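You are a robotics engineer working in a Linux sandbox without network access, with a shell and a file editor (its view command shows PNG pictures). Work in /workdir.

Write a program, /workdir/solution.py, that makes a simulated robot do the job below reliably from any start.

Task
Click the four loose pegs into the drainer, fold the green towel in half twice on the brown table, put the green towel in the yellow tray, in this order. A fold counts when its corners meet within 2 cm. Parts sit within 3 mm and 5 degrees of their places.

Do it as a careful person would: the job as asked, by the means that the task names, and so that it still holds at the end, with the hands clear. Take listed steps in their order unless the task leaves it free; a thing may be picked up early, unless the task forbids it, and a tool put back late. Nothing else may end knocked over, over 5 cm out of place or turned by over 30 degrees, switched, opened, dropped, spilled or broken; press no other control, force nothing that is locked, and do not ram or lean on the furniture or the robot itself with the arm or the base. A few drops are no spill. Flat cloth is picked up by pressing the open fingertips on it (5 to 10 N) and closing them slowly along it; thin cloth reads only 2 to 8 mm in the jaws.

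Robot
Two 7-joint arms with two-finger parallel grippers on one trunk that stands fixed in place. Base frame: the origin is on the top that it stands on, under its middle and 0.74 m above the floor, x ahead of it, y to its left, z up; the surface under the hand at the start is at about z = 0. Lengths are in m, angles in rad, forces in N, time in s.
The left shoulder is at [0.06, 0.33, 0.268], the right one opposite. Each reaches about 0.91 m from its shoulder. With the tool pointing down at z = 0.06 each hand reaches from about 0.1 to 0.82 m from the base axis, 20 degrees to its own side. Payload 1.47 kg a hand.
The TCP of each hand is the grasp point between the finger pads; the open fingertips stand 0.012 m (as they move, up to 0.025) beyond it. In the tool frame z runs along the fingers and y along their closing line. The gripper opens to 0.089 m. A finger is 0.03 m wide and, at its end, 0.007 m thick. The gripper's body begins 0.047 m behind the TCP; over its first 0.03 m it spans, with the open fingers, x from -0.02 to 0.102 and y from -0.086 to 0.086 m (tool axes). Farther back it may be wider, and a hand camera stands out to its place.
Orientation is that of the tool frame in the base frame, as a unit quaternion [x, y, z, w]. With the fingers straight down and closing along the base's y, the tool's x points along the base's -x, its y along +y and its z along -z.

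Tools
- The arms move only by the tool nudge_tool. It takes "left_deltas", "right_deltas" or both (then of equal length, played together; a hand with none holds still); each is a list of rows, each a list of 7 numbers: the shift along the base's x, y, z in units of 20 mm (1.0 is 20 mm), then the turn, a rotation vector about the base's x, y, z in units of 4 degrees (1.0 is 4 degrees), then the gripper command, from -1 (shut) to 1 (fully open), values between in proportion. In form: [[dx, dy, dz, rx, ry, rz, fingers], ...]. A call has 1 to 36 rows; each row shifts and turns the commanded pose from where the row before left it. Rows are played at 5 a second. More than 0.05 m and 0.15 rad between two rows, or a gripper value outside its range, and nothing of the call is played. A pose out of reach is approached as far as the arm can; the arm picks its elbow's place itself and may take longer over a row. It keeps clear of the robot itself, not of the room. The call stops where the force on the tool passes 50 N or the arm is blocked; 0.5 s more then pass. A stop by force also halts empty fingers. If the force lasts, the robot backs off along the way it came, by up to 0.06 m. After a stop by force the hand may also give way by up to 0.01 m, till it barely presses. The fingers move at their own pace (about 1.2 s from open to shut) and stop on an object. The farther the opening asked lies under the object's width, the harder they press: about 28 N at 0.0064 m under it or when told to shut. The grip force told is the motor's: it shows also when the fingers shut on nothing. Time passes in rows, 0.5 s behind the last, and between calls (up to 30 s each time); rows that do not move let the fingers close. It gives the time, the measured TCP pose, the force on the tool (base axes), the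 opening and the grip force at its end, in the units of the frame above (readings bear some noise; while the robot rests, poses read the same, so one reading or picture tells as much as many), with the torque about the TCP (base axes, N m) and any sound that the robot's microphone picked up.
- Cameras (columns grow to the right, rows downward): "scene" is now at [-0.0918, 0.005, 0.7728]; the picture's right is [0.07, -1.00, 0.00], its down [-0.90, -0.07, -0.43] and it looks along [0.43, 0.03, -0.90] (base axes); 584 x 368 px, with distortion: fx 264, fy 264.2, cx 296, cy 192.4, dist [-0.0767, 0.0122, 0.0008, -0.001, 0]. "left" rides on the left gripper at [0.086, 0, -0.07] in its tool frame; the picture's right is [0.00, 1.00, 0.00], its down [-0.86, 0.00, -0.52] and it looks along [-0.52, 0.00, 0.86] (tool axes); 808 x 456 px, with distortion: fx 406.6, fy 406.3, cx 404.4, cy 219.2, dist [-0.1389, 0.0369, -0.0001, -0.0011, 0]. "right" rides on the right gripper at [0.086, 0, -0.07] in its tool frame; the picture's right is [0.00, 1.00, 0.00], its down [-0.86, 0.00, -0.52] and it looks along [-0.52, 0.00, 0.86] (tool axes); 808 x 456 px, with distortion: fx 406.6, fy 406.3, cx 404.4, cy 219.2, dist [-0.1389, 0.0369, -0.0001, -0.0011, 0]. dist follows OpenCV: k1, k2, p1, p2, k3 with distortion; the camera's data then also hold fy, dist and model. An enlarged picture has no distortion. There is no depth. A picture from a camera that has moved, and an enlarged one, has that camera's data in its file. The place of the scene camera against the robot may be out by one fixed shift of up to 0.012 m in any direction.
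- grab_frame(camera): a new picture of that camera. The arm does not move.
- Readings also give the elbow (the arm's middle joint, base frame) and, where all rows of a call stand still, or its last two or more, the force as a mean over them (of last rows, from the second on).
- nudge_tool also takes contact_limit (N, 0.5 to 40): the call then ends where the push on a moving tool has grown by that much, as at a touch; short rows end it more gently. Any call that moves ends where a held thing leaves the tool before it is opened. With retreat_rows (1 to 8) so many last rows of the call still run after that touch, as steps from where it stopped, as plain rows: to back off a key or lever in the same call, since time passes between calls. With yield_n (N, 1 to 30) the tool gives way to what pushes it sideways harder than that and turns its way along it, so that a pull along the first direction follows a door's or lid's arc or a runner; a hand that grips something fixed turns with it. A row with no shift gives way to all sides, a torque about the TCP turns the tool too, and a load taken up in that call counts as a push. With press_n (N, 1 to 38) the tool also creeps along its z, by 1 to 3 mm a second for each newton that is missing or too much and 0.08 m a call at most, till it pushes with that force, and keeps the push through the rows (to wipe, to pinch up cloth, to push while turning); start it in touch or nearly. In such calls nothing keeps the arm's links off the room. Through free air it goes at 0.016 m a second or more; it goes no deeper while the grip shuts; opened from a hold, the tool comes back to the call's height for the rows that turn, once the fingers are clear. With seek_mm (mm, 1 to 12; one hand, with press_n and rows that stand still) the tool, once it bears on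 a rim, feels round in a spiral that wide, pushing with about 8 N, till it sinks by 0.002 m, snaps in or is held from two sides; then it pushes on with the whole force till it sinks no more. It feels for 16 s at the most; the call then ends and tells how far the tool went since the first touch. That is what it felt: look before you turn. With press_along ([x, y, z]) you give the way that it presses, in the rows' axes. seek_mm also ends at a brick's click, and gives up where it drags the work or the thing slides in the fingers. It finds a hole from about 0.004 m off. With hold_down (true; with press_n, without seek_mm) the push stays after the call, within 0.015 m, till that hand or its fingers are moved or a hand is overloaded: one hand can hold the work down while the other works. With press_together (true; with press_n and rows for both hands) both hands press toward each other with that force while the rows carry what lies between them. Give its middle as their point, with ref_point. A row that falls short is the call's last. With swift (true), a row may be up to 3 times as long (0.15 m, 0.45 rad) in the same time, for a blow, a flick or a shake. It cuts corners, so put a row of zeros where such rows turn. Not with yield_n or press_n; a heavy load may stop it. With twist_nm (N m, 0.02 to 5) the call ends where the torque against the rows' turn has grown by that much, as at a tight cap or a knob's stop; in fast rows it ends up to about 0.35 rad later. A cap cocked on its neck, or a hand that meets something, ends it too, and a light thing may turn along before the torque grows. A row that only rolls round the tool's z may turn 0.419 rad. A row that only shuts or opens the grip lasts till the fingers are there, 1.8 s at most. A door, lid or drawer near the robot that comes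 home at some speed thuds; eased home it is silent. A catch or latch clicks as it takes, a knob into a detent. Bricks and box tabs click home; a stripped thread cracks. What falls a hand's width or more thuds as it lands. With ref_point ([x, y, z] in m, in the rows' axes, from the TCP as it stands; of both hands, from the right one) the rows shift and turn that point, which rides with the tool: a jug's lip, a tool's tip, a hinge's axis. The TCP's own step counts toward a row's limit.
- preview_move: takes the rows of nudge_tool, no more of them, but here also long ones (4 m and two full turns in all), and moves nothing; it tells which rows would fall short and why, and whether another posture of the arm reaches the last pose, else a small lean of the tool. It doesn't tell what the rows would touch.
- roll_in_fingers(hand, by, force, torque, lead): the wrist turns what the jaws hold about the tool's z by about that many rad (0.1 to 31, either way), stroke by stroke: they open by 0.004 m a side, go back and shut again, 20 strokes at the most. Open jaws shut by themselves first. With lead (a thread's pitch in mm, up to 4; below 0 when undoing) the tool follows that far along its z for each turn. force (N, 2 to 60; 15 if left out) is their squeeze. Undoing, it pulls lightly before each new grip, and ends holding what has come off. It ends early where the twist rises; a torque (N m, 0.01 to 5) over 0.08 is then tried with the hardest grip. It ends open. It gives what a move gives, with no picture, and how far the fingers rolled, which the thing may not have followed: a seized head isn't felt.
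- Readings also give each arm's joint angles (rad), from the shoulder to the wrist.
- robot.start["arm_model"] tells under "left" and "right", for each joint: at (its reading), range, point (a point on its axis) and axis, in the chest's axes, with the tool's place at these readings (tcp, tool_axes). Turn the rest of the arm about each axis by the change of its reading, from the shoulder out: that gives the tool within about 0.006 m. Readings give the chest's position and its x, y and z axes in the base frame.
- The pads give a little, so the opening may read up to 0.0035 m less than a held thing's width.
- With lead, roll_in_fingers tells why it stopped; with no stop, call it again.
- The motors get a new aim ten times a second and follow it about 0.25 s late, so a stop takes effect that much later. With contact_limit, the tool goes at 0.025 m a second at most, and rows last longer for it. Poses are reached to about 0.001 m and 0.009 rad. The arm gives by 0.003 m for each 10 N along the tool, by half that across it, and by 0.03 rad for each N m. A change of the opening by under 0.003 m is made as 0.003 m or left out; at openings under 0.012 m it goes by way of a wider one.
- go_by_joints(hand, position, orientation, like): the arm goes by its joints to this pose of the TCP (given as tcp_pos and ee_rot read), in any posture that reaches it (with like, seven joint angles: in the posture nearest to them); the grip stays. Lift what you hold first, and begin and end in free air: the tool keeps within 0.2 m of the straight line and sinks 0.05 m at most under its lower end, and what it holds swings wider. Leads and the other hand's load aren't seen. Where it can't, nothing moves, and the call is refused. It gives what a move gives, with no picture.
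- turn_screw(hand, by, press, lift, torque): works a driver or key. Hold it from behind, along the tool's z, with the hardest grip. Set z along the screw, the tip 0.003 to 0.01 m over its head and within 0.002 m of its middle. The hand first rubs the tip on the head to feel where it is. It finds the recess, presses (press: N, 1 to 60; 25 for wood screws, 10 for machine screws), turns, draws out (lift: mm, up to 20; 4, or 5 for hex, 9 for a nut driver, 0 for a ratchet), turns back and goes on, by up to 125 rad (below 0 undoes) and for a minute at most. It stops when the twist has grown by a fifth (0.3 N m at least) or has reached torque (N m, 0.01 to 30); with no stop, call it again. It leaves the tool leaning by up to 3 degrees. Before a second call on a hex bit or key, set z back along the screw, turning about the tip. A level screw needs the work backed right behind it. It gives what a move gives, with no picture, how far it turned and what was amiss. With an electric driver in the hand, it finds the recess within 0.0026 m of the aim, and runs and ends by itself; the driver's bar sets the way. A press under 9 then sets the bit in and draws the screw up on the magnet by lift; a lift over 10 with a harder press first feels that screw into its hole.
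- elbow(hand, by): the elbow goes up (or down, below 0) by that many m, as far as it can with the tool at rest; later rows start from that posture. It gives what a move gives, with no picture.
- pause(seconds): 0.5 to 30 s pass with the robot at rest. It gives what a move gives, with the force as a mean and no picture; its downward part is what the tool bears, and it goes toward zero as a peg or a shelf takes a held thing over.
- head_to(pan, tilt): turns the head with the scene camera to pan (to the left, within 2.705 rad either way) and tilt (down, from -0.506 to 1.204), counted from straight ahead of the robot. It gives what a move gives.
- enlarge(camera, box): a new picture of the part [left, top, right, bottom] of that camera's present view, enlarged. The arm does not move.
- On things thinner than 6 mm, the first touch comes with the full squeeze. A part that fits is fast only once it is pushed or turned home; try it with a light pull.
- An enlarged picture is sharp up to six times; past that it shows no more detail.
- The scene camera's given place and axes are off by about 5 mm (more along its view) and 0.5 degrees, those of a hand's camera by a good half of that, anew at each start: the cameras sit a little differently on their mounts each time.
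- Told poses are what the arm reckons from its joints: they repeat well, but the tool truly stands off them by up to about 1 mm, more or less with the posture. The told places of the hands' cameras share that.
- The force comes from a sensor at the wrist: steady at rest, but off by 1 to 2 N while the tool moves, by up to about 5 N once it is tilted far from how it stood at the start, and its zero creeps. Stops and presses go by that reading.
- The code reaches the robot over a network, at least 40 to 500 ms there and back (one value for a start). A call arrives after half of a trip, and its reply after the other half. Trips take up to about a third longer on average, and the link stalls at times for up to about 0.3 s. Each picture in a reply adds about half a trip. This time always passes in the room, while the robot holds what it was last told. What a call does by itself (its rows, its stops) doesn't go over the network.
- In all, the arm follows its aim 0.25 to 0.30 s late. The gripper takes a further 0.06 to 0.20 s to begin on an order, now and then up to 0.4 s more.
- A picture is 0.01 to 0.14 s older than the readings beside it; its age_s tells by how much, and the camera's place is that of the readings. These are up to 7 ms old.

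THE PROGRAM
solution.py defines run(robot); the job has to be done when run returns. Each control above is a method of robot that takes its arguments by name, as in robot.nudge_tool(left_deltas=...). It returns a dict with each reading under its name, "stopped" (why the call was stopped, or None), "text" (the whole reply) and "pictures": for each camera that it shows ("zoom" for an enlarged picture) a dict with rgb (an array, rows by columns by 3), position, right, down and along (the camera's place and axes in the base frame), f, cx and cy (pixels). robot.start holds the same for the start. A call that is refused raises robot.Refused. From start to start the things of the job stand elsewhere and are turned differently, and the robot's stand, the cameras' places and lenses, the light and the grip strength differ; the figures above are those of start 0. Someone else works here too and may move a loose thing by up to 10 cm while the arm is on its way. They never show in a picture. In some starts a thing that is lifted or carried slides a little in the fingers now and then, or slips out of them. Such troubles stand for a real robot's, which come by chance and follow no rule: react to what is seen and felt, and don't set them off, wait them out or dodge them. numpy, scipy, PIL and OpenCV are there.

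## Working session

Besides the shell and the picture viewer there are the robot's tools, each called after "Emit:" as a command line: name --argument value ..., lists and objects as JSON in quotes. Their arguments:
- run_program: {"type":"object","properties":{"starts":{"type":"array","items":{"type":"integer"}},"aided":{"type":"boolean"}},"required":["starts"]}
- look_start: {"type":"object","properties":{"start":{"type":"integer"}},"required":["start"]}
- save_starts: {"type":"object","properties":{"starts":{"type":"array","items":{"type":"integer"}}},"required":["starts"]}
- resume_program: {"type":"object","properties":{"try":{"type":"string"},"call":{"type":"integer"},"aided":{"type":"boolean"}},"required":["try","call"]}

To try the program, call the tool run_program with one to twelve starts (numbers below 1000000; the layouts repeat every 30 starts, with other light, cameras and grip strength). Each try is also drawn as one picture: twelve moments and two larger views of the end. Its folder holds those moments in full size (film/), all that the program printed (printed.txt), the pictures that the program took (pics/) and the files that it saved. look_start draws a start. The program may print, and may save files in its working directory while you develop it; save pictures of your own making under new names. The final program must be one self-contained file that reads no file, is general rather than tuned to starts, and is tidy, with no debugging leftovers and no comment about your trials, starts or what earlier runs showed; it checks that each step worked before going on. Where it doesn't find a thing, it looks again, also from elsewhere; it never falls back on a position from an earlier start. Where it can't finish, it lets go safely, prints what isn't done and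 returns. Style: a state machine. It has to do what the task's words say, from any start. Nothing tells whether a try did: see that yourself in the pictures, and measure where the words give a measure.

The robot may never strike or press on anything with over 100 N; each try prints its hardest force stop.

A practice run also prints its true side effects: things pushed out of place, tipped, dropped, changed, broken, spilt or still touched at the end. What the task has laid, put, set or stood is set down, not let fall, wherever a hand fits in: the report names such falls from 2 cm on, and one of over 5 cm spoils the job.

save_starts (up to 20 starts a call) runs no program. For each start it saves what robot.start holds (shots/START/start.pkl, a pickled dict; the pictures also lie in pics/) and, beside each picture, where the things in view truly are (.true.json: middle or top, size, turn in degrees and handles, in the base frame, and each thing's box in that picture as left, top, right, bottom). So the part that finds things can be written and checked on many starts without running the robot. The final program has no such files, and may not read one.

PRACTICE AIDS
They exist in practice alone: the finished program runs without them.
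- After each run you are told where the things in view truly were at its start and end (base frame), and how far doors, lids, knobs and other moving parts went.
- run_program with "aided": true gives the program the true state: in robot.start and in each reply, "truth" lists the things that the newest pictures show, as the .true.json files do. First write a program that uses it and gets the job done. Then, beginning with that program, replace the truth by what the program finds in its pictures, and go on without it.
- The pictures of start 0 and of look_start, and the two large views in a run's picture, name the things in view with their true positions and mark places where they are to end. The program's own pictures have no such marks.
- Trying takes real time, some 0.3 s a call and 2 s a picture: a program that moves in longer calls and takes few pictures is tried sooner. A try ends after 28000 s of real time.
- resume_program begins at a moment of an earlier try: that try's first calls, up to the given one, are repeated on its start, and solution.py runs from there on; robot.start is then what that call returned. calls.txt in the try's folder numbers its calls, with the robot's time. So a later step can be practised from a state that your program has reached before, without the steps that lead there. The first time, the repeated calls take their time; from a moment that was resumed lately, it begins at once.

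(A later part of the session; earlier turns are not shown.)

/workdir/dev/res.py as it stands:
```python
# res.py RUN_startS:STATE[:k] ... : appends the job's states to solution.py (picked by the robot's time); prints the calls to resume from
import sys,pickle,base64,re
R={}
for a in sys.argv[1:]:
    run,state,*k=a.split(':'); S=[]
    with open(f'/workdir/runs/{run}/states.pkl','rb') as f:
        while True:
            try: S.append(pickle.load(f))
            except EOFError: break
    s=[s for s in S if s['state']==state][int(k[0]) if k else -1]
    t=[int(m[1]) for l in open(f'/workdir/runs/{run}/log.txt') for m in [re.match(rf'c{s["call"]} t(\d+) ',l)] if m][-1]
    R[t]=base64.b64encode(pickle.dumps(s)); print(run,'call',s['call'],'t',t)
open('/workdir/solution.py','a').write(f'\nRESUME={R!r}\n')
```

```bash
cd /workdir; cat dev/x_cloth.py dev/rec.py dev/c.sh dev/build.py
```

```text
import time as _tm, traceback, base64; _t0=_tm.time()
RESUME=None; FORCE_REGRIP=False; P=dict(pull=0.2,x=0.003,lean=35,w=0.03,z=0.03,short=0.007)
def _plain(v): return ('Box',tuple(v)) if isinstance(v,Box) else v
class Dev(Job,Folder):
    n=0
    def pegs_done(self): return self.make_room
    def dump(self,state):
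        d={k:_plain(v) for k,v in self.__dict__.items() if k not in('arms','head_view')}
        with open('states.pkl','ab') as f: _pk.dump(dict(call=_n[2],state=state.__name__,job=d,mount=self.arms.mount,asked=dict(self.arms.asked)),f)
    def restore(self):
        s=_pk.loads(base64.b64decode(RESUME[min(RESUME,key=lambda t:abs(t-self.arms.reading['t']))])); _n[2]=s['call']
        self.__dict__.update({k:Box(*v[1]) if isinstance(v,tuple) and v[0]=='Box' else v for k,v in s['job'].items()})
        self.arms.mount,self.arms.asked=s['mount'],s['asked']; self.n=0
        self.arms.call('pause',seconds=.5); self.head_view=self.arms.look('scene'); return getattr(self,s['state'])
    def go_on(self,state):
        t0=_n[1]
        while state:
            note('state',state.__name__,int(_tm.time()-_t0)); self.dump(state)
            try: state=state()
            except Setback as s:
                note('SETBACK',s); self.arms.look('scene'); note_truth(self.arms); self.n+=1
                if self.n>3 or self.far is None or state.__name__ in STOP_AT: return
                state=self.put_down
            except Exception: note(traceback.format_exc()); return
            if _n[1]-t0>LIMIT and state and state.__name__ not in('fold_once','fold_twice','carry','tidy_up'): return
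    def survey(self):
        nxt=super().survey()
        return self.make_room if self.table.centre[0]>.25 and SKIP_FLIPPED_PEGS else nxt
SKIP_FLIPPED_PEGS=True; LIMIT=480; STOP_AT=('make_room','carry','tidy_up','fold_twice')
def run(robot):
    rng=np.random.default_rng(int(robot.start['pictures']['scene']['rgb'].sum()) if not RESUME else 0)
    j=Dev(robot); j.go_on(j.restore() if RESUME else j.begin)
# development recorder: note() log + every view pickled
import pickle as _pk, os as _os
_log=open('log.txt','w'); _n=[0,0.0,0]; _el=open('elbows.txt','w')
def _fmt(x):
    if isinstance(x,(float,np.floating)): return f'{x:.4g}'
    if isinstance(x,np.ndarray): return np.array2string(x,precision=4,suppress_small=True,separator=',',max_line_width=999).replace(' ','').replace('\n','')
    if isinstance(x,(tuple,list)): return '('+' '.join(_fmt(y) for y in x)+')'
    if isinstance(x,dict): return '{'+' '.join(f'{k}:{_fmt(y)}' for k,y in x.items())+'}'
    return str(x)
def note(*a): print(f'c{_n[2]} t{_n[1]:.0f} v{_n[0]}',*map(_fmt,a),file=_log,flush=True)
_call=Arms.call
def _rec_call(self,control,**kw):
    _n[2]+=1
    r=_call(self,control,**kw); _n[1]=r.get('t',_n[1])
    if 'left_elbow' in r: print(_n[2],control,*(_fmt(np.round(np.array(r[h+k]),2)) for h in HANDS for k in('_tcp_pos','_elbow','_joint angles')),file=_el,flush=True)
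    if r.get('heard') and control!='x': note('heard',r['heard'])
    if r.get('stopped') and 'as much as' not in r['stopped']: note('stopped',r['stopped'])
    if control in('grab_frame','enlarge'):
        _n[0]+=1; cam=kw['camera']; pic=dict(list(r['pictures'].values())[0]); pic['rgb']=cv2.imencode('.jpg',np.ascontiguousarray(pic['rgb']),[cv2.IMWRITE_JPEG_QUALITY,97,cv2.IMWRITE_JPEG_SAMPLING_FACTOR,cv2.IMWRITE_JPEG_SAMPLING_FACTOR_444])[1]
        with open('views.pkl','ab') as f: _pk.dump(dict(n=_n[0],call=_n[2],cam=cam,zoom=control=='enlarge',pic=pic,mount=self.mount.get(cam),tcp={h:self.place(h) for h in HANDS},pose={h:tuple(self.pose(h)) for h in HANDS},w={h:self.opening(h) for h in HANDS},truth=r.get('truth')),f)
    return r
Arms.call=_rec_call
def own_corners(arms):
    return _last.get('own')
_last={}
_call2=Arms.call
def _truth_call(self,control,**kw):
    r=_call2(self,control,**kw)
    for t in r.get('truth') or []:
        if 'own_corners' in t and control in('grab_frame','enlarge'): _last['own']=np.array(t['own_corners']); _last['t']=t
    return r
Arms.call=_truth_call
def note_truth(arms):
    if 'own' in _last: note('  TRUTH',_last['own'],'open',_last['t'].get('lies_open'),'top',_last['t'].get('top_z'),'tcp',[arms.place(h) for h in HANDS])
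def true_near(corner):
    if corner is None or 'own' not in _last: return ''
    d=np.linalg.norm(_last['own'][:,:2]-corner.tip,axis=1); return f'true#{d.argmin()} {d.min()*1000:.0f}mm z{_last["own"][d.argmin(),2]:.3f}'
import time as _tm; _t0=_tm.time()
cd /workdir; python dev/build.py dev/rec.py dev/x_cloth.py $X; python dev/res.py $R >/dev/null; [ -n "$1" ] && echo "$1" >> solution.py; python -m py_compile solution.py
import glob,sys,os
# build.py [extra files...] : concatenates src/*.py (+ extras) into solution.py ; --only N keeps files with prefix < N
args=sys.argv[1:]; lim=100; out='/workdir/solution.py'
if args and args[0]=='--only': lim=int(args[1]); args=args[2:]
if args and args[0]=='--out': out=args[1]; args=args[2:]
fs=[f for f in sorted(glob.glob('/workdir/src/*.py')) if int(os.path.basename(f)[:2])<lim]+args
open(out,'w').write('\n\n'.join(open(f).read().rstrip('\n')+'\n' for f in fs))
```

```bash
cd /workdir; cat src/00_head.py src/20_motion.py src/50_job.py
```

```text
"""Click four pegs into the drainer, spread and fold the towel twice, and lay it in the tray."""
import contextlib
import itertools
from collections import namedtuple
from functools import cached_property

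import cv2
import numpy as np
from scipy import ndimage, optimize
from scipy.spatial.transform import Rotation

# ---------------------------------------------------------------- the robot (m, rad)
HANDS = ("left", "right")
SIDE = {"left": 1.0, "right": -1.0}
OTHER = {"left": "right", "right": "left"}
BASE = {hand: np.array([0.06, 0.33 * SIDE[hand]]) for hand in HANDS}
SHOULDER_Z = 0.268
WRIST_BACK, WRIST_ASIDE = 0.247, 0.076      # the wrist's middle, from the TCP
WRIST_RANGE = (0.21, 0.615)                 # its comfortable distances from the shoulder
UPPER_ARM, FOREARM = 0.298, 0.351
ELBOW_BACK = 0.14                           # how far the elbow may go behind the shoulder
MAX_OPENING = 0.089
ROW_SHIFT, ROW_TURN, MAX_ROWS = 0.02, np.radians(4.0), 36
UP = np.array([0.0, 0.0, 1.0])


class Setback(Exception):
    """A step did not work; the state machine looks again and decides how to go on."""


class Slipped(Setback):
    """What was held has left the fingers."""


def wrap(angle):
    return (angle + np.pi) % (2 * np.pi) - np.pi


def unit(vector):
    return np.asarray(vector, float) / np.maximum(np.linalg.norm(vector, axis=-1, keepdims=True), 1e-9)


def heading(vector):
    return np.arctan2(vector[1], vector[0])


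def direction(angle):
    return np.stack([np.cos(angle), np.sin(angle)], -1)


def across(vector):
    return np.asarray(vector)[..., 1::-1] * (-1.0, 1.0)


def at(xy, z):
    xy = np.asarray(xy, float)[..., :2]
    return np.concatenate([xy, np.broadcast_to(z, xy.shape[:-1])[..., None]], -1)


def distance(a, b):
    return float(np.linalg.norm(np.asarray(a, float) - np.asarray(b, float)))
# ---------------------------------------------------------------- moving the arms
class Pose(namedtuple("Pose", "p az lean", defaults=(np.zeros(2),))):
    """The TCP's place; az: where the hand's camera side points; lean: where to and how far the fingers slant."""

    def rotation(self):
        return slant(self.lean) * Rotation.from_euler("yz", [np.pi, self.az - np.pi])


def slant(lean):
    return Rotation.from_rotvec(at(-across(lean), 0.0))


def radial(hand, point):
    """Direction from the arm's base to a point."""
    return heading(np.asarray(point)[:2] - BASE[hand])


def lean_needed(hand, place):
    """The least outward lean (inward below zero) that keeps the wrist well within reach and the elbow off the wall."""
    leans = np.radians(sorted(range(-44, 61, 2), key=abs))
    out = distance(place[:2], BASE[hand]) - WRIST_BACK * np.sin(leans) - WRIST_ASIDE * np.cos(leans)
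    up = place[2] - SHOULDER_Z + WRIST_BACK * np.cos(leans) - WRIST_ASIDE * np.sin(leans)
    wrist = np.hypot(out, up)
    spread = np.arccos(np.clip((UPPER_ARM ** 2 + wrist ** 2 - FOREARM ** 2) / (2 * UPPER_ARM * wrist), -1, 1))
    elbow = UPPER_ARM * np.cos(np.arctan2(up, out) + spread)
    return leans[np.argmin(np.abs(wrist - np.clip(wrist, *WRIST_RANGE)) + np.maximum(-ELBOW_BACK - elbow, 0))]


def easy(hand, place, az=None):
    """A pose at that place, as upright as the arm's reach allows; unless told, the camera points outward."""
    place, outward = np.asarray(place, float), radial(hand, place)
    return Pose(place, outward if az is None else az, lean_needed(hand, place) * direction(outward))


def raised(hand, pose, z):
    """The pose at another height, leaning as much more as the arm needs there."""
    return Pose(at(pose.p, z), pose.az, pose.lean + easy(hand, at(pose.p, z)).lean)


def unwound(hand, pose):
    """The same pose, its azimuth counted so that the last joint never has to pass its stop."""
    outward = radial(hand, pose.p)
    return pose._replace(az=outward + wrap(pose.az - outward))


def blend(a, b, share):
    return Pose(*(x + (y - x) * share for x, y in zip(a, b)))


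def swing(hand, start, end, count=None):
    """Poses that lead from start to end round the arm's own base instead of across it."""
    first, turn = radial(hand, start.p), wrap(radial(hand, end.p) - radial(hand, start.p))
    count = count or int(abs(turn) / 0.45) + 1
    end, poses = unwound(hand, end), []
    for share in np.arange(1, count + 1) / count:
        reach = np.interp(share, (0, 1), [distance(pose.p[:2], BASE[hand]) for pose in (start, end)])
        pose = blend(start, end, share)
        poses.append(pose._replace(p=at(BASE[hand] + reach * direction(first + share * turn), pose.p[2])))
    return poses


class Arms:
    """The robot's controls, with the newest readings kept."""

    def __init__(self, robot):
        self.robot = robot
        self.reading = robot.start
        self.heard = ""
        self.mount = {hand: np.zeros(6) for hand in HANDS}
        self.asked = {hand: 0.0 if self.squeeze(hand) > 3 else self.opening(hand) for hand in HANDS}

    def call(self, control, **arguments):
        try:
            reply = getattr(self.robot, control)(**arguments)
        except self.robot.Refused as refusal:
            raise Setback(f"{control} was refused: {refusal}") from None
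        if "left_tcp_pos" in reply:
            self.reading = reply
        self.heard += str(reply.get("heard", ""))
        return reply

    # readings
    def place(self, hand):
        return np.array(self.reading[hand + "_tcp_pos"], float)

    def rotation(self, hand):
        return Rotation.from_quat(self.reading[hand + "_ee_rot"])

    def force(self, hand):
        return np.array(self.reading[hand + "_ft_force"], float)

    def opening(self, hand):
        return float(self.reading[hand + "_gripper_width"])

    def squeeze(self, hand):
        return float(self.reading[hand + "_grasp_force"])

    def pose(self, hand):
        place, fingers = self.place(hand), self.rotation(hand).apply(UP)
        lean = unit(fingers[:2]) * np.arctan2(np.hypot(*fingers[:2]), -fingers[2])
        az = heading((slant(lean).inv() * self.rotation(hand)).apply((1.0, 0.0, 0.0)))
        wound = radial(hand, place) + SIDE[hand] * self.reading[hand + "_joint angles"][6]
        return Pose(place, wound + wrap(az - wound), lean)

    # pictures
    def picture(self, camera):
        return self.call("grab_frame", camera=camera)["pictures"][camera]

    def look(self, camera):
        picture = self.picture(camera)
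        return hand_view(picture, self.place(camera), self.mount[camera]) if camera in HANDS else View(picture)

    def enlarge(self, camera, view, points, margin):
        """An enlarged picture of the part of the present view that holds the points."""
        pixels = view.project(points)
        low = np.clip(pixels.min(0) - margin, 0, view.size - 24)
        high = np.clip(pixels.max(0) + margin, low + 20, view.size - 1)
        reply = self.call("enlarge", camera=camera, box=[int(v) for v in (*low, *high)])
        return View(reply["pictures"]["zoom"], view.shift, view.turn)

    # moves
    def _rows(self, ways, step):
        """Rows that take each hand through its poses, all hands in step."""
        tracks = {hand: [self.pose(hand)] for hand in ways}
        for stage in zip(*ways.values()):
            legs = {hand: (tracks[hand][-1], unwound(hand, pose)) for hand, pose in zip(ways, stage)}
            length = max(max(distance(a.p, b.p) / step, np.hypot(b.az - a.az, distance(a.lean, b.lean)) / (3.2 * step))
                         for a, b in legs.values())
            count = max(1, int(np.ceil(length - 0.02)))
            for hand, (a, b) in legs.items():
                tracks[hand] += [blend(a, b, k / count) for k in range(1, count + 1)]
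        rows = {}
        for hand, track in tracks.items():
            turns = [self.rotation(hand)] + [pose.rotation() for pose in track[1:]]
            fingers = self.fingers(self.asked[hand])
            rows[hand] = [[*((b.p - a.p) / ROW_SHIFT), *((s * r.inv()).as_rotvec() / ROW_TURN), fingers]
                          for a, b, r, s in zip(track, track[1:], turns, turns[1:])]
        return rows

    @staticmethod
    def fingers(opening):
        return float(np.clip(2 * opening / MAX_OPENING - 1, -1, 1))

    def play(self, rows, **options):
        """Plays rows; tells whether they ended at a touch that was asked for."""
        for first in range(0, len(next(iter(rows.values()))), MAX_ROWS):
            part = {hand + "_deltas": np.array(part[first:first + MAX_ROWS], float).tolist()
                    for hand, part in rows.items()}
            reply = self.call("nudge_tool", **part, **options)
            if reply["stopped"]:
                if "as much as was asked" in reply["stopped"]:
                    return True
                raise (Slipped if "left the tool" in reply["stopped"] else Setback)(reply["stopped"])
        return False

    def travel(self, ways, step=0.045, openings=None, slack=0.004, **options):
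        """Moves one or both hands through lists of poses; tells whether a touch ended the move."""
        self.asked.update(openings or {})
        for _ in range(2):
            if self.play(self._rows(ways, step), **options):
                return True
            ways = {hand: way[-1:] for hand, way in ways.items() if distance(self.place(hand), way[-1].p) > slack}
            if not ways:
                return False
        raise Setback(f"the {' and '.join(ways)} hand fell short of its aim")

    def go(self, hand, *poses, opening=None, **options):
        return self.travel({hand: poses}, openings=None if opening is None else {hand: opening}, **options)

    def swing_to(self, hand, pose, *then, **options):
        return self.go(hand, *swing(hand, self.pose(hand), pose), *then, **options)

    def press(self, hand, force, rows, shift=(0.0, 0.0), **options):
        """Pushes straight down with that force, meanwhile shifting sideways."""
        row = [*(np.asarray(shift) / rows / ROW_SHIFT), 0, 0, 0, 0, self.fingers(self.asked[hand])]
        self.play({hand: [row] * rows}, press_n=force, press_along=[0, 0, -1], **options)

    def shifted(self, hand, shift):
        pose = self.pose(hand)
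        return pose._replace(p=pose.p + np.asarray(shift, float))

    def grip(self, openings):
        self.asked.update(openings)
        self.play({hand: [[0] * 6 + [self.fingers(opening)]] for hand, opening in openings.items()})

    def ease_fingers(self, towards, widths, **options):
        """Takes the fingers slowly through these openings; the finger on the side toward stays where it is."""
        self.asked.update({hand: widths[-1] for hand in towards})
        with contextlib.suppress(Slipped):
            self.play({hand: [[*(toward * (before - width) / 2 / ROW_SHIFT), 0, 0, 0, 0, self.fingers(width)]
                              for before, width in zip([widths[0], *widths], widths)]
                       for hand, toward in towards.items()}, **options)

    def steer(self, hand, steps, **options):
        """Plays one row for each pair of a pose and an opening."""
        poses = [self.pose(hand)] + [unwound(hand, pose) for pose, _ in steps]
        turns = [self.rotation(hand)] + [pose.rotation() for pose in poses[1:]]
        self.asked[hand] = steps[-1][1]
        with contextlib.suppress(Slipped):
            self.play({hand: [[*((b.p - a.p) / ROW_SHIFT), *((s * r.inv()).as_rotvec() / ROW_TURN), self.fingers(opening)]
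                              for a, b, r, s, (_, opening) in zip(poses, poses[1:], turns, turns[1:], steps)]},
                      **options)

    def raise_elbows(self):
        """Brings an elbow that has drifted to the side, where there may be a wall, back over its arm."""
        for hand in HANDS:
            aside = across(direction(radial(hand, self.place(hand)))) @ (self.reading[hand + "_elbow"][:2] - BASE[hand])
            if abs(aside) > 0.08:
                was, tcp = np.array(self.reading[hand + "_elbow"]), self.place(hand)
                self.call("elbow", hand=hand, by=0.25)
                note("elbow", hand, aside, was, np.array(self.reading[hand + "_elbow"]), self.place(hand) - tcp)

    def reachable(self, ways):
        """Asks the robot whether the hands can go through these poses from where they are."""
        rows = self._rows(ways, 0.3)
        try:
            reply = self.call("preview_move", **{hand + "_deltas": np.array(part).tolist() for hand, part in rows.items()})
        except Setback:
            return False
        return "fall short" not in reply["text"]

    def take_posture(self, hand, pose):
        """Goes to a pose by the joints, into the posture with the elbow straight up."""
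        outward = radial(hand, pose.p)
        like = [-SIDE[hand] * outward, -0.5, 0.0, 2.1, 0.0, 1.4, SIDE[hand] * wrap(pose.az - outward)]
        reply = self.call("go_by_joints", hand=hand, position=pose.p.tolist(),
                          orientation=pose.rotation().as_quat().tolist(), like=like)
        if reply["stopped"]:
            raise Setback(reply["stopped"])
# ---------------------------------------------------------------- the job: looking round
def lookout(hand, x=0.42, y=0.28):
    return Pose(np.array([x, y * SIDE[hand], 0.38]), 0.0, np.radians([12, 0]))


class Worker:
    """What all states share: the arms, what has been found, and looking round."""

    def __init__(self, robot):
        self.arms = Arms(robot)
        self.table = self.tray = self.drainer = self.block = self.head_view = None
        self.calibrated = set()

    def begin(self):
        for hand in sorted(HANDS, key=lambda hand: -abs(self.arms.place(hand)[1])):
            self.arms.take_posture(hand, lookout(hand))
        self.arms.call("head_to", pan=0.0, tilt=1.12)
        return self.survey

    def calibrated_look(self, hand):
        """A picture with the fingers open, which also tells how the camera sits if that isn't known yet."""
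        arms = self.arms
        picture = arms.picture(hand)
        mount = None if hand in self.calibrated else find_mount(View(picture))
        if mount is not None:
            arms.mount[hand] = mount
            self.calibrated.add(hand)
        return hand_view(picture, arms.place(hand), arms.mount[hand])

    def look_round(self, x=0.42, y=0.28):
        """Pictures of the whole table from both hands, with open and with shut fingers, and from the head."""
        arms = self.arms
        for hand in HANDS:
            if distance(arms.place(hand), lookout(hand, x, y).p) > 0.01 or arms.opening(hand) < 0.085:
                arms.swing_to(hand, lookout(hand, x, y), opening=MAX_OPENING)
        arms.grip({hand: MAX_OPENING for hand in HANDS})
        views = [self.calibrated_look(hand) for hand in HANDS]
        arms.grip({hand: 0.012 for hand in HANDS})
        return views + [arms.look(camera) for camera in (*HANDS, "scene")]

    def note_drainer(self, drainer):
        """Keeps the drainer's pose, its sockets numbered as before."""
        if self.drainer is not None and abs(wrap(drainer.yaw - self.drainer.yaw)) > np.pi / 2:
            drainer = drainer._replace(yaw=drainer.yaw + np.pi)
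        self.drainer = drainer

    def survey_things(self):
        """Finds the table and what stands on it, looking again from elsewhere if something is missed."""
        for spot in ((0.42, 0.28), (0.36, 0.17), (0.40, 0.38)):
            views = self.look_round(*spot)
            self.table = self.table or find_table(views)
            tray, drainer = find_tray(views, self.table), find_drainer(views[:-1], self.table)
            if tray and drainer:
                self.tray, self.head_view = tray, views[-1]
                self.note_drainer(drainer)
                return views
        raise Setback("the tray or the drainer was not found")
```

```bash
cd /workdir; cat src/40_towel.py src/60_spread.py
```

```text
# ---------------------------------------------------------------- seeing the towel
TOWEL = np.array([0.37, 0.272])
STRIPE_PITCH, STRIPE_WIDTH = 0.068, 0.010       # the pale stripes run along the towel's length
FRINGE = 0.0025                                 # the towel looks this much larger all round
# A pinch leaves a crease, and one near a corner would make the corner stand up. So the towel is
# taken by a ridge that meets a short edge this far from the corner, or that points at the corner.
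HEM_ALONG, HEM_INSIDE, NOSE_INSIDE = 0.054, 0.016, 0.045
Corner = namedtuple("Corner", "tip inward angle")
Ridge = namedtuple("Ridge", "xy az on_hem")     # az: from the ridge's outer end into the cloth


def disc(radius):
    cells = int(round(radius))
    return cv2.getStructuringElement(cv2.MORPH_ELLIPSE, (2 * cells + 1, 2 * cells + 1))


def stripe_side(guess, middle):
    """The place nearest to a guess that lies within the stripe with that middle."""
    return np.clip(guess, middle - STRIPE_WIDTH / 2, middle + STRIPE_WIDTH / 2)


class Cloth:
    """The towel's outline on the table as one view shows it: its green, and the pale stripes next to that."""

    def __init__(self, view, low, high, step=0.0015, z=0.002):
        self.grid = grid = Grid(low, high, step)
        pixels = view.project(grid.level(z))
        self.seen = view.shows(pixels, 1)
        red, green, blue = (sample(plane, pixels) for plane in view.colours)
        tint = (green - red) / (green + red + 10)
        core = (tint > 0.06) & (green > 1.08 * blue) & (green > 22)
        core = cv2.morphologyEx(core.astype(np.uint8), cv2.MORPH_OPEN, disc(0.002 / step))
        beyond = cv2.distanceTransform(1 - core, cv2.DIST_L2, 3) * step
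        wood = tint[(beyond < 0.06) & (tint < -0.06) & (blue > 0.35 * green)]
        pale = (tint > (0.52 * np.median(wood) if wood.size else -0.06)) & (blue > 0.52 * green) & (green > 45)
        mask = (core | (pale & (beyond < 0.016))).astype(np.uint8)
        mask = cv2.morphologyEx(cv2.morphologyEx(mask, cv2.MORPH_CLOSE, disc(0.002 / step)), cv2.MORPH_OPEN, disc(1))
        outline = max(cv2.findContours(mask, cv2.RETR_EXTERNAL, cv2.CHAIN_APPROX_NONE)[0], key=cv2.contourArea,
                      default=np.zeros((1, 1, 2), np.int32))
        self.mask = cv2.drawContours(np.zeros_like(mask), [outline], 0, 1, cv2.FILLED)
        plain = np.median(tint[core > 0]) if core.any() else 1.0
        self.stripes = (np.clip(1.4 - 2 * tint / plain, 0, 1) * self.mask).astype(np.float32)
        self.cells = outline[:, 0]
        self.outline = grid.place(self.cells)
        self.true_edge = ndimage.binary_erosion(self.seen, iterations=3)[self.cells[:, 1], self.cells[:, 0]]
        self.area = self.mask.sum() * step ** 2

    def covers(self, xy):
        return sample(self.mask, self.grid.cell(xy)) > 0

    def box(self, part, yaw):
        """The smallest rectangle round a part of the outline, its first side the one that is nearer to that yaw."""
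        centre, size, angle = cv2.minAreaRect(self.outline[part].astype(np.float32))
        quarters = int(np.round((yaw - np.radians(angle)) / (np.pi / 2)))
        return Box(np.array(centre), np.radians(angle + 90 * quarters), np.roll(size, quarters))

    def corners(self, radius=0.03, widest=np.radians(150)):
        """The outline's corners, the sharpest first."""
        kernel = disc(radius / self.grid.step).astype(np.float32)
        offsets = np.arange(len(kernel), dtype=np.float32) - len(kernel) // 2
        columns, rows = self.cells.T

        def summed(weights, image):
            return cv2.filter2D(image.astype(np.float32), -1, weights, borderType=cv2.BORDER_CONSTANT)[rows, columns]

        angles = 2 * np.pi * summed(kernel / kernel.sum(), self.mask | ~self.seen)
        inward = np.arctan2(summed(kernel * offsets[:, None], self.mask), summed(kernel * offsets, self.mask))
        found = []
        for k in np.argsort(angles)[:np.sum(angles < widest)]:
            near = np.linalg.norm(self.outline - self.outline[k], axis=1) < 0.6 * radius
            if angles[k] <= angles[near].min() and not near[found].any():
                found.append(k)
        return [Corner(self.outline[k], float(inward[k]), float(angles[k])) for k in found]

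    def far_edge(self):
        """The straight edge that faces away from the robot, as a Box that points left; no length if there is none."""
        rows = self.mask.any(1)
        far = np.stack([np.where(self.mask, self.grid.xy[..., 0], -1.0).max(1), self.grid.xy[:, 0, 1]], 1)[rows]
        yaws = np.radians(np.arange(68, 112.1, 0.5))
        depths = across(direction(yaws)) @ far.T
        on_edge = np.abs(depths - np.median(depths, 1, keepdims=True)) < 0.005
        points = far[on_edge[on_edge.sum(1).argmax()]]
        if len(points) < 10:
            return Box(far.mean(0), np.pi / 2, np.zeros(2))
        frame = Box(points.mean(0), np.pi / 2 - np.arctan(np.polyfit(points[:, 1], points[:, 0], 1)[0]), None)
        runs, depths = frame.local(self.outline).T
        runs = runs[depths < 0.09]
        return Box(frame.place(((runs.min() + runs.max()) / 2, 0.0)), frame.yaw,
                   np.array([np.ptp(runs), len(points) * self.grid.step / np.sin(frame.yaw)]))

    def edge(self, start, along, inward, band, reach=0.025):
        """How far inward of a line the outline runs, over a band along the line; nan if it isn't seen there."""
        points = self.outline[self.true_edge] - start
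        run, depth = points @ along, points @ inward
        depth = depth[(run > band[0]) & (run < band[1]) & (np.abs(depth) < reach)]
        return float(np.median(depth)) if len(depth) * self.grid.step > 0.4 * (band[1] - band[0]) else np.nan

    def profile(self, image, start, along, inward, runs, depths):
        """For each run along a line: a map's mean over the depths inward of it."""
        places = start + np.asarray(runs)[:, None, None] * along + np.asarray(depths)[:, None] * inward
        return sample(image.astype(np.float32), self.grid.cell(places)).mean(1)

    def stripe(self, start, along, inward, low, high):
        """How far along a short edge a stripe meets it, between low and high; nan if none does."""
        runs = np.arange(low, high, 0.001)
        pale = ndimage.uniform_filter1d(self.profile(self.stripes, start, along, inward, runs,
                                                     np.linspace(0.006, 0.036, 11)), 5)
        band = (np.abs(runs - runs[pale.argmax()]) < STRIPE_WIDTH) & (pale > 0.5 * pale.max())
        return float(runs[band].mean()) if pale.max() > 0.6 else np.nan

    def stripe_run(self, within=None):
        """The stripes' direction (in a Box, if one is given), and from 0 to 1 how well they agree on it."""
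        pale = cv2.GaussianBlur(self.stripes, (0, 0), 0.002 / self.grid.step)
        inside = cv2.erode(self.mask, disc(0.006 / self.grid.step)) > 0
        if within is not None:
            inside &= within.outside(self.grid.xy) < 0
        doubled = -(cv2.Sobel(pale, -1, 1, 0) + 1j * cv2.Sobel(pale, -1, 0, 1))[inside] ** 2
        return float(np.angle(doubled.sum()) / 2 % np.pi), float(np.abs(doubled.sum()) / (np.abs(doubled).sum() + 1e-9))

    def hem_ridge(self, corner):
        """The ridge on a corner's short edge, if that lies flat and free up to its first stripe; else None."""
        index = np.linalg.norm(self.outline - corner.tip, axis=1).argmin()
        runs = np.arange(-0.04, 0.09, 0.001)
        for way in (1, -1):
            points = self.outline[(index + way * np.arange(1 + len(self.outline) // 2)) % len(self.outline)]
            away = np.maximum.accumulate(np.linalg.norm(points - points[0], axis=1))
            part = points[(away > 0.022) & (away < 0.078)]
            if len(part) < 10:
                continue
            _, spreads, (along, _) = np.linalg.svd(part - part.mean(0), full_matrices=False)
            along = along * np.sign(along @ (part[-1] - points[0]))
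            inward = across(along) * np.sign(across(along) @ direction(corner.inward))
            start = part.mean(0) + along * ((points[0] - part.mean(0)) @ along)
            stripe = self.stripe(start, along, inward, 0.03, 0.088)
            between = (runs > stripe - 0.045) & (runs < stripe - 0.012)
            pale, covered = (self.profile(image, start, along, inward, runs, np.linspace(low, 0.038, 9))
                             for image, low in ((self.stripes, 0.006), (self.mask, 0.028)))
            if (between.any() and spreads[1] / np.sqrt(len(part)) < 0.002 and pale[between].mean() < 0.2
                    and covered[between].min() > 0.5):
                long_edge = stripe_side(runs[covered > 0.5][0] + FRINGE + STRIPE_PITCH, stripe) - STRIPE_PITCH
                return Ridge(start + (long_edge + HEM_ALONG) * along + HEM_INSIDE * inward, heading(inward), True)
        return None

    def nose_ridge(self, corner):
        """A ridge that points at a corner, in the middle of the cloth behind it."""
        offsets = self.grid.xy[self.mask > 0] - corner.tip
        behind = offsets[np.abs(np.linalg.norm(offsets, axis=1) - NOSE_INSIDE) < 0.01]
        inward = unit(behind.mean(0)) if len(behind) else direction(corner.inward)
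        return Ridge(corner.tip + NOSE_INSIDE * inward, heading(inward), False)

    def ridge(self, corner):
        return self.hem_ridge(corner) or self.nose_ridge(corner)


def cloth_near(view, xy, reach, z=0.002):
    """The towel round a place in a close view, taken to lie at that height."""
    return Cloth(view, xy - reach, xy + reach, 0.001, z)
# ---------------------------------------------------------------- the job: spreading the towel
TIPS = 0.025                # the shut fingertips stand this far below the TCP
HOVER_Z = 0.12
ASTRIDE = 0.044             # the opening from which a ridge is pinched up
GENTLE = 0.007              # the opening that holds a bunch of layers without knotting them
ONE_LAYER = (0.0018, 0.003)     # the openings that a ridge of one layer gives
# Trailing the towel from one hand: from the patch's middle toward the hand's own side, and the height.
LANE = ((-0.2, 0.465), (0.02, 0.335), (0.14, 0.215), (0.2, 0.125))
# Trailing the towel from both hands: ahead of the patch's far edge, and above the height where it touches down.
SPREADING = ((0.09, 0.02), (0.0, -0.03), (-0.13, -0.11), (-0.18, -0.15), (-0.2, -0.18))


class Spreader(RoomMaker):
    """The states that get the crumpled towel flat, by moving one hand after the other to its free corners."""

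    def __init__(self, robot):
        super().__init__(robot)
        self.holder = None                              # the hand that took the towel last
        self.facing = dict.fromkeys(HANDS, True)        # whether a hand's camera is on the towel's side of its grip
        self.on_hem = dict.fromkeys(HANDS, False)       # whether a hand holds one layer at a short edge

    def turned(self, hand, turn):
        """The azimuth at which a hand's ridge points toward the other hand, as far as turn allows."""
        return -SIDE[hand] * turn if self.facing[hand] else SIDE[hand] * np.pi / 2

    def abreast(self, ahead, span, z):
        """Both hands side by side, turned toward each other as far as there is room between them."""
        turn = np.interp(span, (0.17, 0.26), (0, np.pi / 2))
        ahead = min(ahead, 0.52 - self.far)
        poses = {hand: easy(hand, self.spot(ahead, SIDE[hand] * span / 2, z), self.turned(hand, turn)) for hand in HANDS}
        return {hand: pose._replace(p=pose.p - at(TIPS * pose.lean, 0.0)) for hand, pose in poses.items()}

    def together(self, *stages, **options):
        self.arms.raise_elbows()
        return self.arms.travel({hand: [stage[hand] for stage in stages] for hand in HANDS}, **options)

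    def span(self):
        return distance(*(self.arms.place(hand) for hand in HANDS))

    def zoom_in(self, low, high):
        bounds = at(list(itertools.product(*zip(low, high))), 0.0)
        cloth = Cloth(self.arms.enlarge("scene", self.head_view, bounds, 4), low, high)
        note_truth(self.arms)
        return cloth

    def overview(self):
        """The towel on the patch, as the head sees it."""
        return self.zoom_in(self.spot(-0.31, -0.29, 0.0)[:2], self.spot(0.10, 0.29, 0.0)[:2])

    def find_towel(self):
        """The towel as the head sees it with both hands out of the way, wherever on the table it lies."""
        self.park(*HANDS)
        cloth = self.zoom_in((-0.05, -0.75), (0.68, 0.75))
        if cloth.area < 0.004:
            raise Setback("the towel was not found")
        return self.zoom_in(cloth.outline.min(0) - 0.07, cloth.outline.max(0) + 0.07)

    # pinching
    def hand_fits(self, hand, xy, az, opening):
        """Whether the hand can stand on the table there."""
        frame, other = Box(xy, az, None), self.arms.pose(OTHER[hand])
        body = frame.place([(0.105, 0.025), (0.105, -0.025), (0.0, 0.07), (0.0, -0.07), (-0.04, 0.0)])
        tips = frame.place(list(itertools.product((-0.016, 0.016), np.linspace(-1, 1, 15) * (opening / 2 + 0.008))))
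        return (0.215 < distance(xy, BASE[hand]) < 0.70 and abs(wrap(az - radial(hand, xy))) < np.radians(140)
                and self.has_room(body) and MAST.outside(body).min() > 0.02
                and min(np.linalg.norm(body - point[:2], axis=1).min() for point in (other.p, BASE[OTHER[hand]])) > 0.11
                and self.table.outside(tips).max() < 0.012 and np.abs(self.tray.outside(tips) + 0.002).min() > 0.004
                and min(box.outside(tips).min() for box in (self.block, self.drainer)) > 0.002)

    def ridge_pose(self, hand, ridge):
        """The hand astride a ridge, its camera on the towel's side if there is room; None if it does not fit."""
        return next((Pose(at(ridge.xy, TIPS), az) for az in (ridge.az, ridge.az + np.pi)
                     if self.hand_fits(hand, ridge.xy, az, ASTRIDE)), None)

    def holds(self, hand):
        return self.arms.asked[hand] < 0.02 and self.arms.opening(hand) > 0.0012

    def firm_up(self, hand):
        """Shuts a gentle grip in which only a thin part of the towel lies."""
        if self.arms.asked[hand] == GENTLE and self.arms.opening(hand) < GENTLE + 0.001:
            self.arms.grip({hand: 0.0})

    def check_holds(self, *hands):
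        for hand in hands:
            self.firm_up(hand)
            if not self.holds(hand):
                raise Slipped("the towel slipped out")

    def let_go(self, *hands):
        self.arms.grip({hand: ASTRIDE for hand in hands})

    def touch_down(self, hand, pose, opening):
        self.arms.go(hand, raised(hand, pose, 0.09), pose._replace(p=at(pose.p, 0.05)), step=0.03, opening=opening)
        self.arms.go(hand, pose._replace(p=at(pose.p, 0.012)), contact_limit=4, slack=0.02)

    def nip(self, poses, opening=ASTRIDE, gently=False):
        """Presses the open fingertips on the cloth and closes them slowly; tells whether they all hold it.

        Where a hand leans, the finger that it leans toward stays in place and the other one sweeps the table."""
        arms = self.arms
        for hand, pose in poses.items():
            self.touch_down(hand, pose, opening)
        felt = [arms.place(h)[2] for h in poses]
        arms.ease_fingers({hand: unit(pose.lean) for hand, pose in poses.items()},
                          [*np.arange(opening, 0.0115, -0.004), GENTLE], press_n=10, press_along=[0, 0, -1])
        felt += [arms.opening(h) for h in poses]
        for rise in (0.004, 0.03, 0.04):
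            if any(arms.asked[hand] == GENTLE for hand in poses):
                with contextlib.suppress(Slipped):
                    arms.travel({hand: [arms.shifted(hand, rise * UP)] for hand in poses}, step=0.02, slack=0.02)
                felt += [arms.opening(h) for h in poses]
                for hand in poses:
                    self.firm_up(hand) if gently else arms.grip({hand: 0.0})
        note("nipped", list(poses), felt, "w", [arms.opening(h) for h in poses], [arms.place(h) for h in poses])
        return all(arms.opening(hand) > ONE_LAYER[0] for hand in poses)

    def pinch(self, hand, cloth, corner):
        """Pinches the towel near a corner after a close look at it, wider after a miss; tells whether it holds."""
        arms = self.arms
        for opening in (ASTRIDE, ASTRIDE + 0.008, ASTRIDE + 0.016):
            pose = self.ridge_pose(hand, cloth.ridge(corner))
            if pose is None:
                break
            if distance(arms.place(hand)[:2], pose.p[:2]) > 0.05:
                self.move_over({hand: pose})
            arms.go(hand, raised(hand, pose, HOVER_Z), opening=opening, slack=0.02)
            cloth = cloth_near(arms.look(hand), corner.tip, 0.11)
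            near = [c for c in cloth.corners() if distance(c.tip, corner.tip) < 0.045 and abs(wrap(c.inward - corner.inward)) < 1]
            corner = min(near, key=lambda c: distance(c.tip, corner.tip) + 0.01 * c.angle, default=None)
            ridge = corner and cloth.ridge(corner)
            note("corner", hand, corner and tuple(corner), ridge and tuple(ridge), true_near(corner))
            pose = ridge and self.ridge_pose(hand, ridge)
            if pose is None or not arms.reachable({hand: [raised(hand, pose, 0.08), pose]}):
                break
            if self.nip({hand: pose}, opening, gently=True):
                self.holder, self.facing[hand] = hand, pose.az == ridge.az
                self.on_hem[hand] = ridge.on_hem and arms.opening(hand) < ONE_LAYER[1]
                return True
            self.let_go(hand)
        self.park(hand)
        return False

    def ear(self, cloth, picker, held):
        """The free corner, within the picker's reach, that a long edge lying on top joins to the place held; or None."""
        ears = []
        for corner in cloth.corners():
            ridge = cloth.hem_ridge(corner)
            if ridge and SIDE[picker] * (ridge.xy[1] - held[1]) > 0.18 and self.ridge_pose(picker, ridge):
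                line = Box((ridge.xy + held) / 2, heading(held - ridge.xy), np.array([distance(ridge.xy, held), 0.09]))
                run, agreement = cloth.stripe_run(line)
                joined_up, aim = agreement * np.cos(2 * (run - line.yaw)), abs(wrap(ridge.az - line.yaw))
                note("ear", picker, corner.tip, line.size[0], joined_up, aim, true_near(corner))
                if 0.27 < line.size[0] < 0.39 and joined_up > 0.45 and aim < 0.35:
                    ears.append((joined_up - aim - 0.2 * corner.angle, corner))
        return max(ears, key=lambda ear: ear[0])[1] if ears else None

    # states
    def take_corner(self, cloth):
        """Takes the towel, as it lies, by the two corners of a long edge if it can, else by one corner or end."""
        choices = []
        for corner, hand in itertools.product(cloth.corners(), HANDS):
            ridge = cloth.ridge(corner)
            if self.ridge_pose(hand, ridge):
                ear = self.ear(cloth, OTHER[hand], ridge.xy) if ridge.on_hem else None
                merit = (3 + 8 * (corner.tip[0] - self.far) + 2 * (ear is not None) if ridge.on_hem
                         else 4 * distance(corner.tip, cloth.outline.mean(0)))
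                choices.append((merit - 0.15 * corner.angle + 3 * SIDE[hand] * self.mid - 0.3 * distance(corner.tip, BASE[hand]),
                                hand, corner, ear))
        for _, hand, corner, ear in sorted(choices, key=lambda choice: -choice[0])[:4]:
            if self.pinch(hand, cloth, corner):
                both = ear and self.on_hem[hand] and self.pinch(OTHER[hand], cloth, ear)
                self.on_hem = dict.fromkeys(HANDS, False) if both else self.on_hem
                return self.open_up if both else self.take_tail
        raise Setback("no corner of the towel could be pinched")

    def in_lane(self, hand, along, z):
        """A pose over the lane that crosses the patch toward the hand's own side."""
        place = self.spot(-0.11, along * SIDE[hand], z)
        place[1] = np.clip(place[1], BASE[hand][1] - 0.66, BASE[hand][1] + 0.66)
        return easy(hand, place, self.turned(hand, np.pi / 4))

    def draw_out(self):
        """Lifts the towel by the one hand that holds it, and trails it on to the table along that hand's lane."""
        arms, hand = self.arms, self.holder
        self.park(OTHER[hand])
        start, lane = arms.pose(hand), [self.in_lane(hand, *point) for point in LANE]
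        arms.go(hand, easy(hand, at(start.p + (lane[0].p - start.p) / 3, max(start.p[2], 0.38)), start.az), step=0.025)
        self.check_holds(hand)
        arms.raise_elbows()
        arms.swing_to(hand, lane[0], step=0.03, slack=0.03)
        arms.raise_elbows()
        arms.go(hand, *lane[1:], step=0.03)

    def take_tail(self):
        """The hanging towel ends in one of its corners: trails that on to the table and pinches it."""
        holder, picker = self.holder, OTHER[self.holder]
        self.draw_out()
        self.check_holds(holder)
        cloth = self.overview()
        ends = sorted(((SIDE[holder] * corner.tip[1] + 0.02 * corner.angle - 0.05 * cloth.ridge(corner).on_hem, corner)
                       for corner in cloth.corners()), key=lambda end: end[0])
        if any(self.pinch(picker, cloth, corner) for rank, corner in ends[:3] if rank < ends[0][0] + 0.07):
            return self.open_up
        raise Setback("the towel's tail could not be pinched")

    def trail(self, span):
        """Lets the towel down from both hands, drawing it toward the robot so that nothing is tucked under."""
        hang = np.interp(span, (0.17, 0.28), (0.335, 0.228))
        self.together(self.abreast(-0.03, span, hang + 0.07), self.abreast(SPREADING[0][0], span, hang + 0.055), step=0.03)
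        self.together(*(self.abreast(ahead, span, hang + rise) for ahead, rise in SPREADING), step=0.022, slack=0.02)

    def open_up(self):
        """Draws the towel taut between both hands and trails it on to the patch.

        Held by opposite corners it then lies double, and the upper half's stripes lead to the hand that stays."""
        self.together(self.abreast(-0.06, np.clip(self.span(), 0.18, 0.26), 0.33), step=0.03)
        self.together(self.abreast(-0.06, 0.42, 0.33), contact_limit=2)
        note("stretch", self.span(), [self.arms.opening(h) for h in HANDS], self.facing, self.on_hem)
        self.check_holds(*HANDS)
        self.trail(self.span() - 0.008)
        self.check_holds(*HANDS)
        run, _ = self.overview().stripe_run(Box(self.spot(-0.12, 0.0, 0.0)[:2], 0.0, np.array([0.14, 0.3])))
        self.holder = "left" if run > np.pi / 2 else "right"
        note("tilt", np.degrees(run) - 90)
        if abs(run - np.pi / 2) > 0.1 and self.on_hem[self.holder]:
            return self.take_ear
        self.let_go(*HANDS)
        return self.size_up

    def take_ear(self):
        """The other hand moves to the free corner that shares a long edge with the holder's."""
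        holder, picker = self.holder, OTHER[self.holder]
        self.let_go(picker)
        self.park(picker)
        cloth = self.overview()
        ear = self.ear(cloth, picker, self.arms.place(holder)[:2])
        if ear and self.pinch(picker, cloth, ear):
            self.on_hem[holder] = False
            return self.open_up
        self.let_go(holder)
        return self.size_up
```

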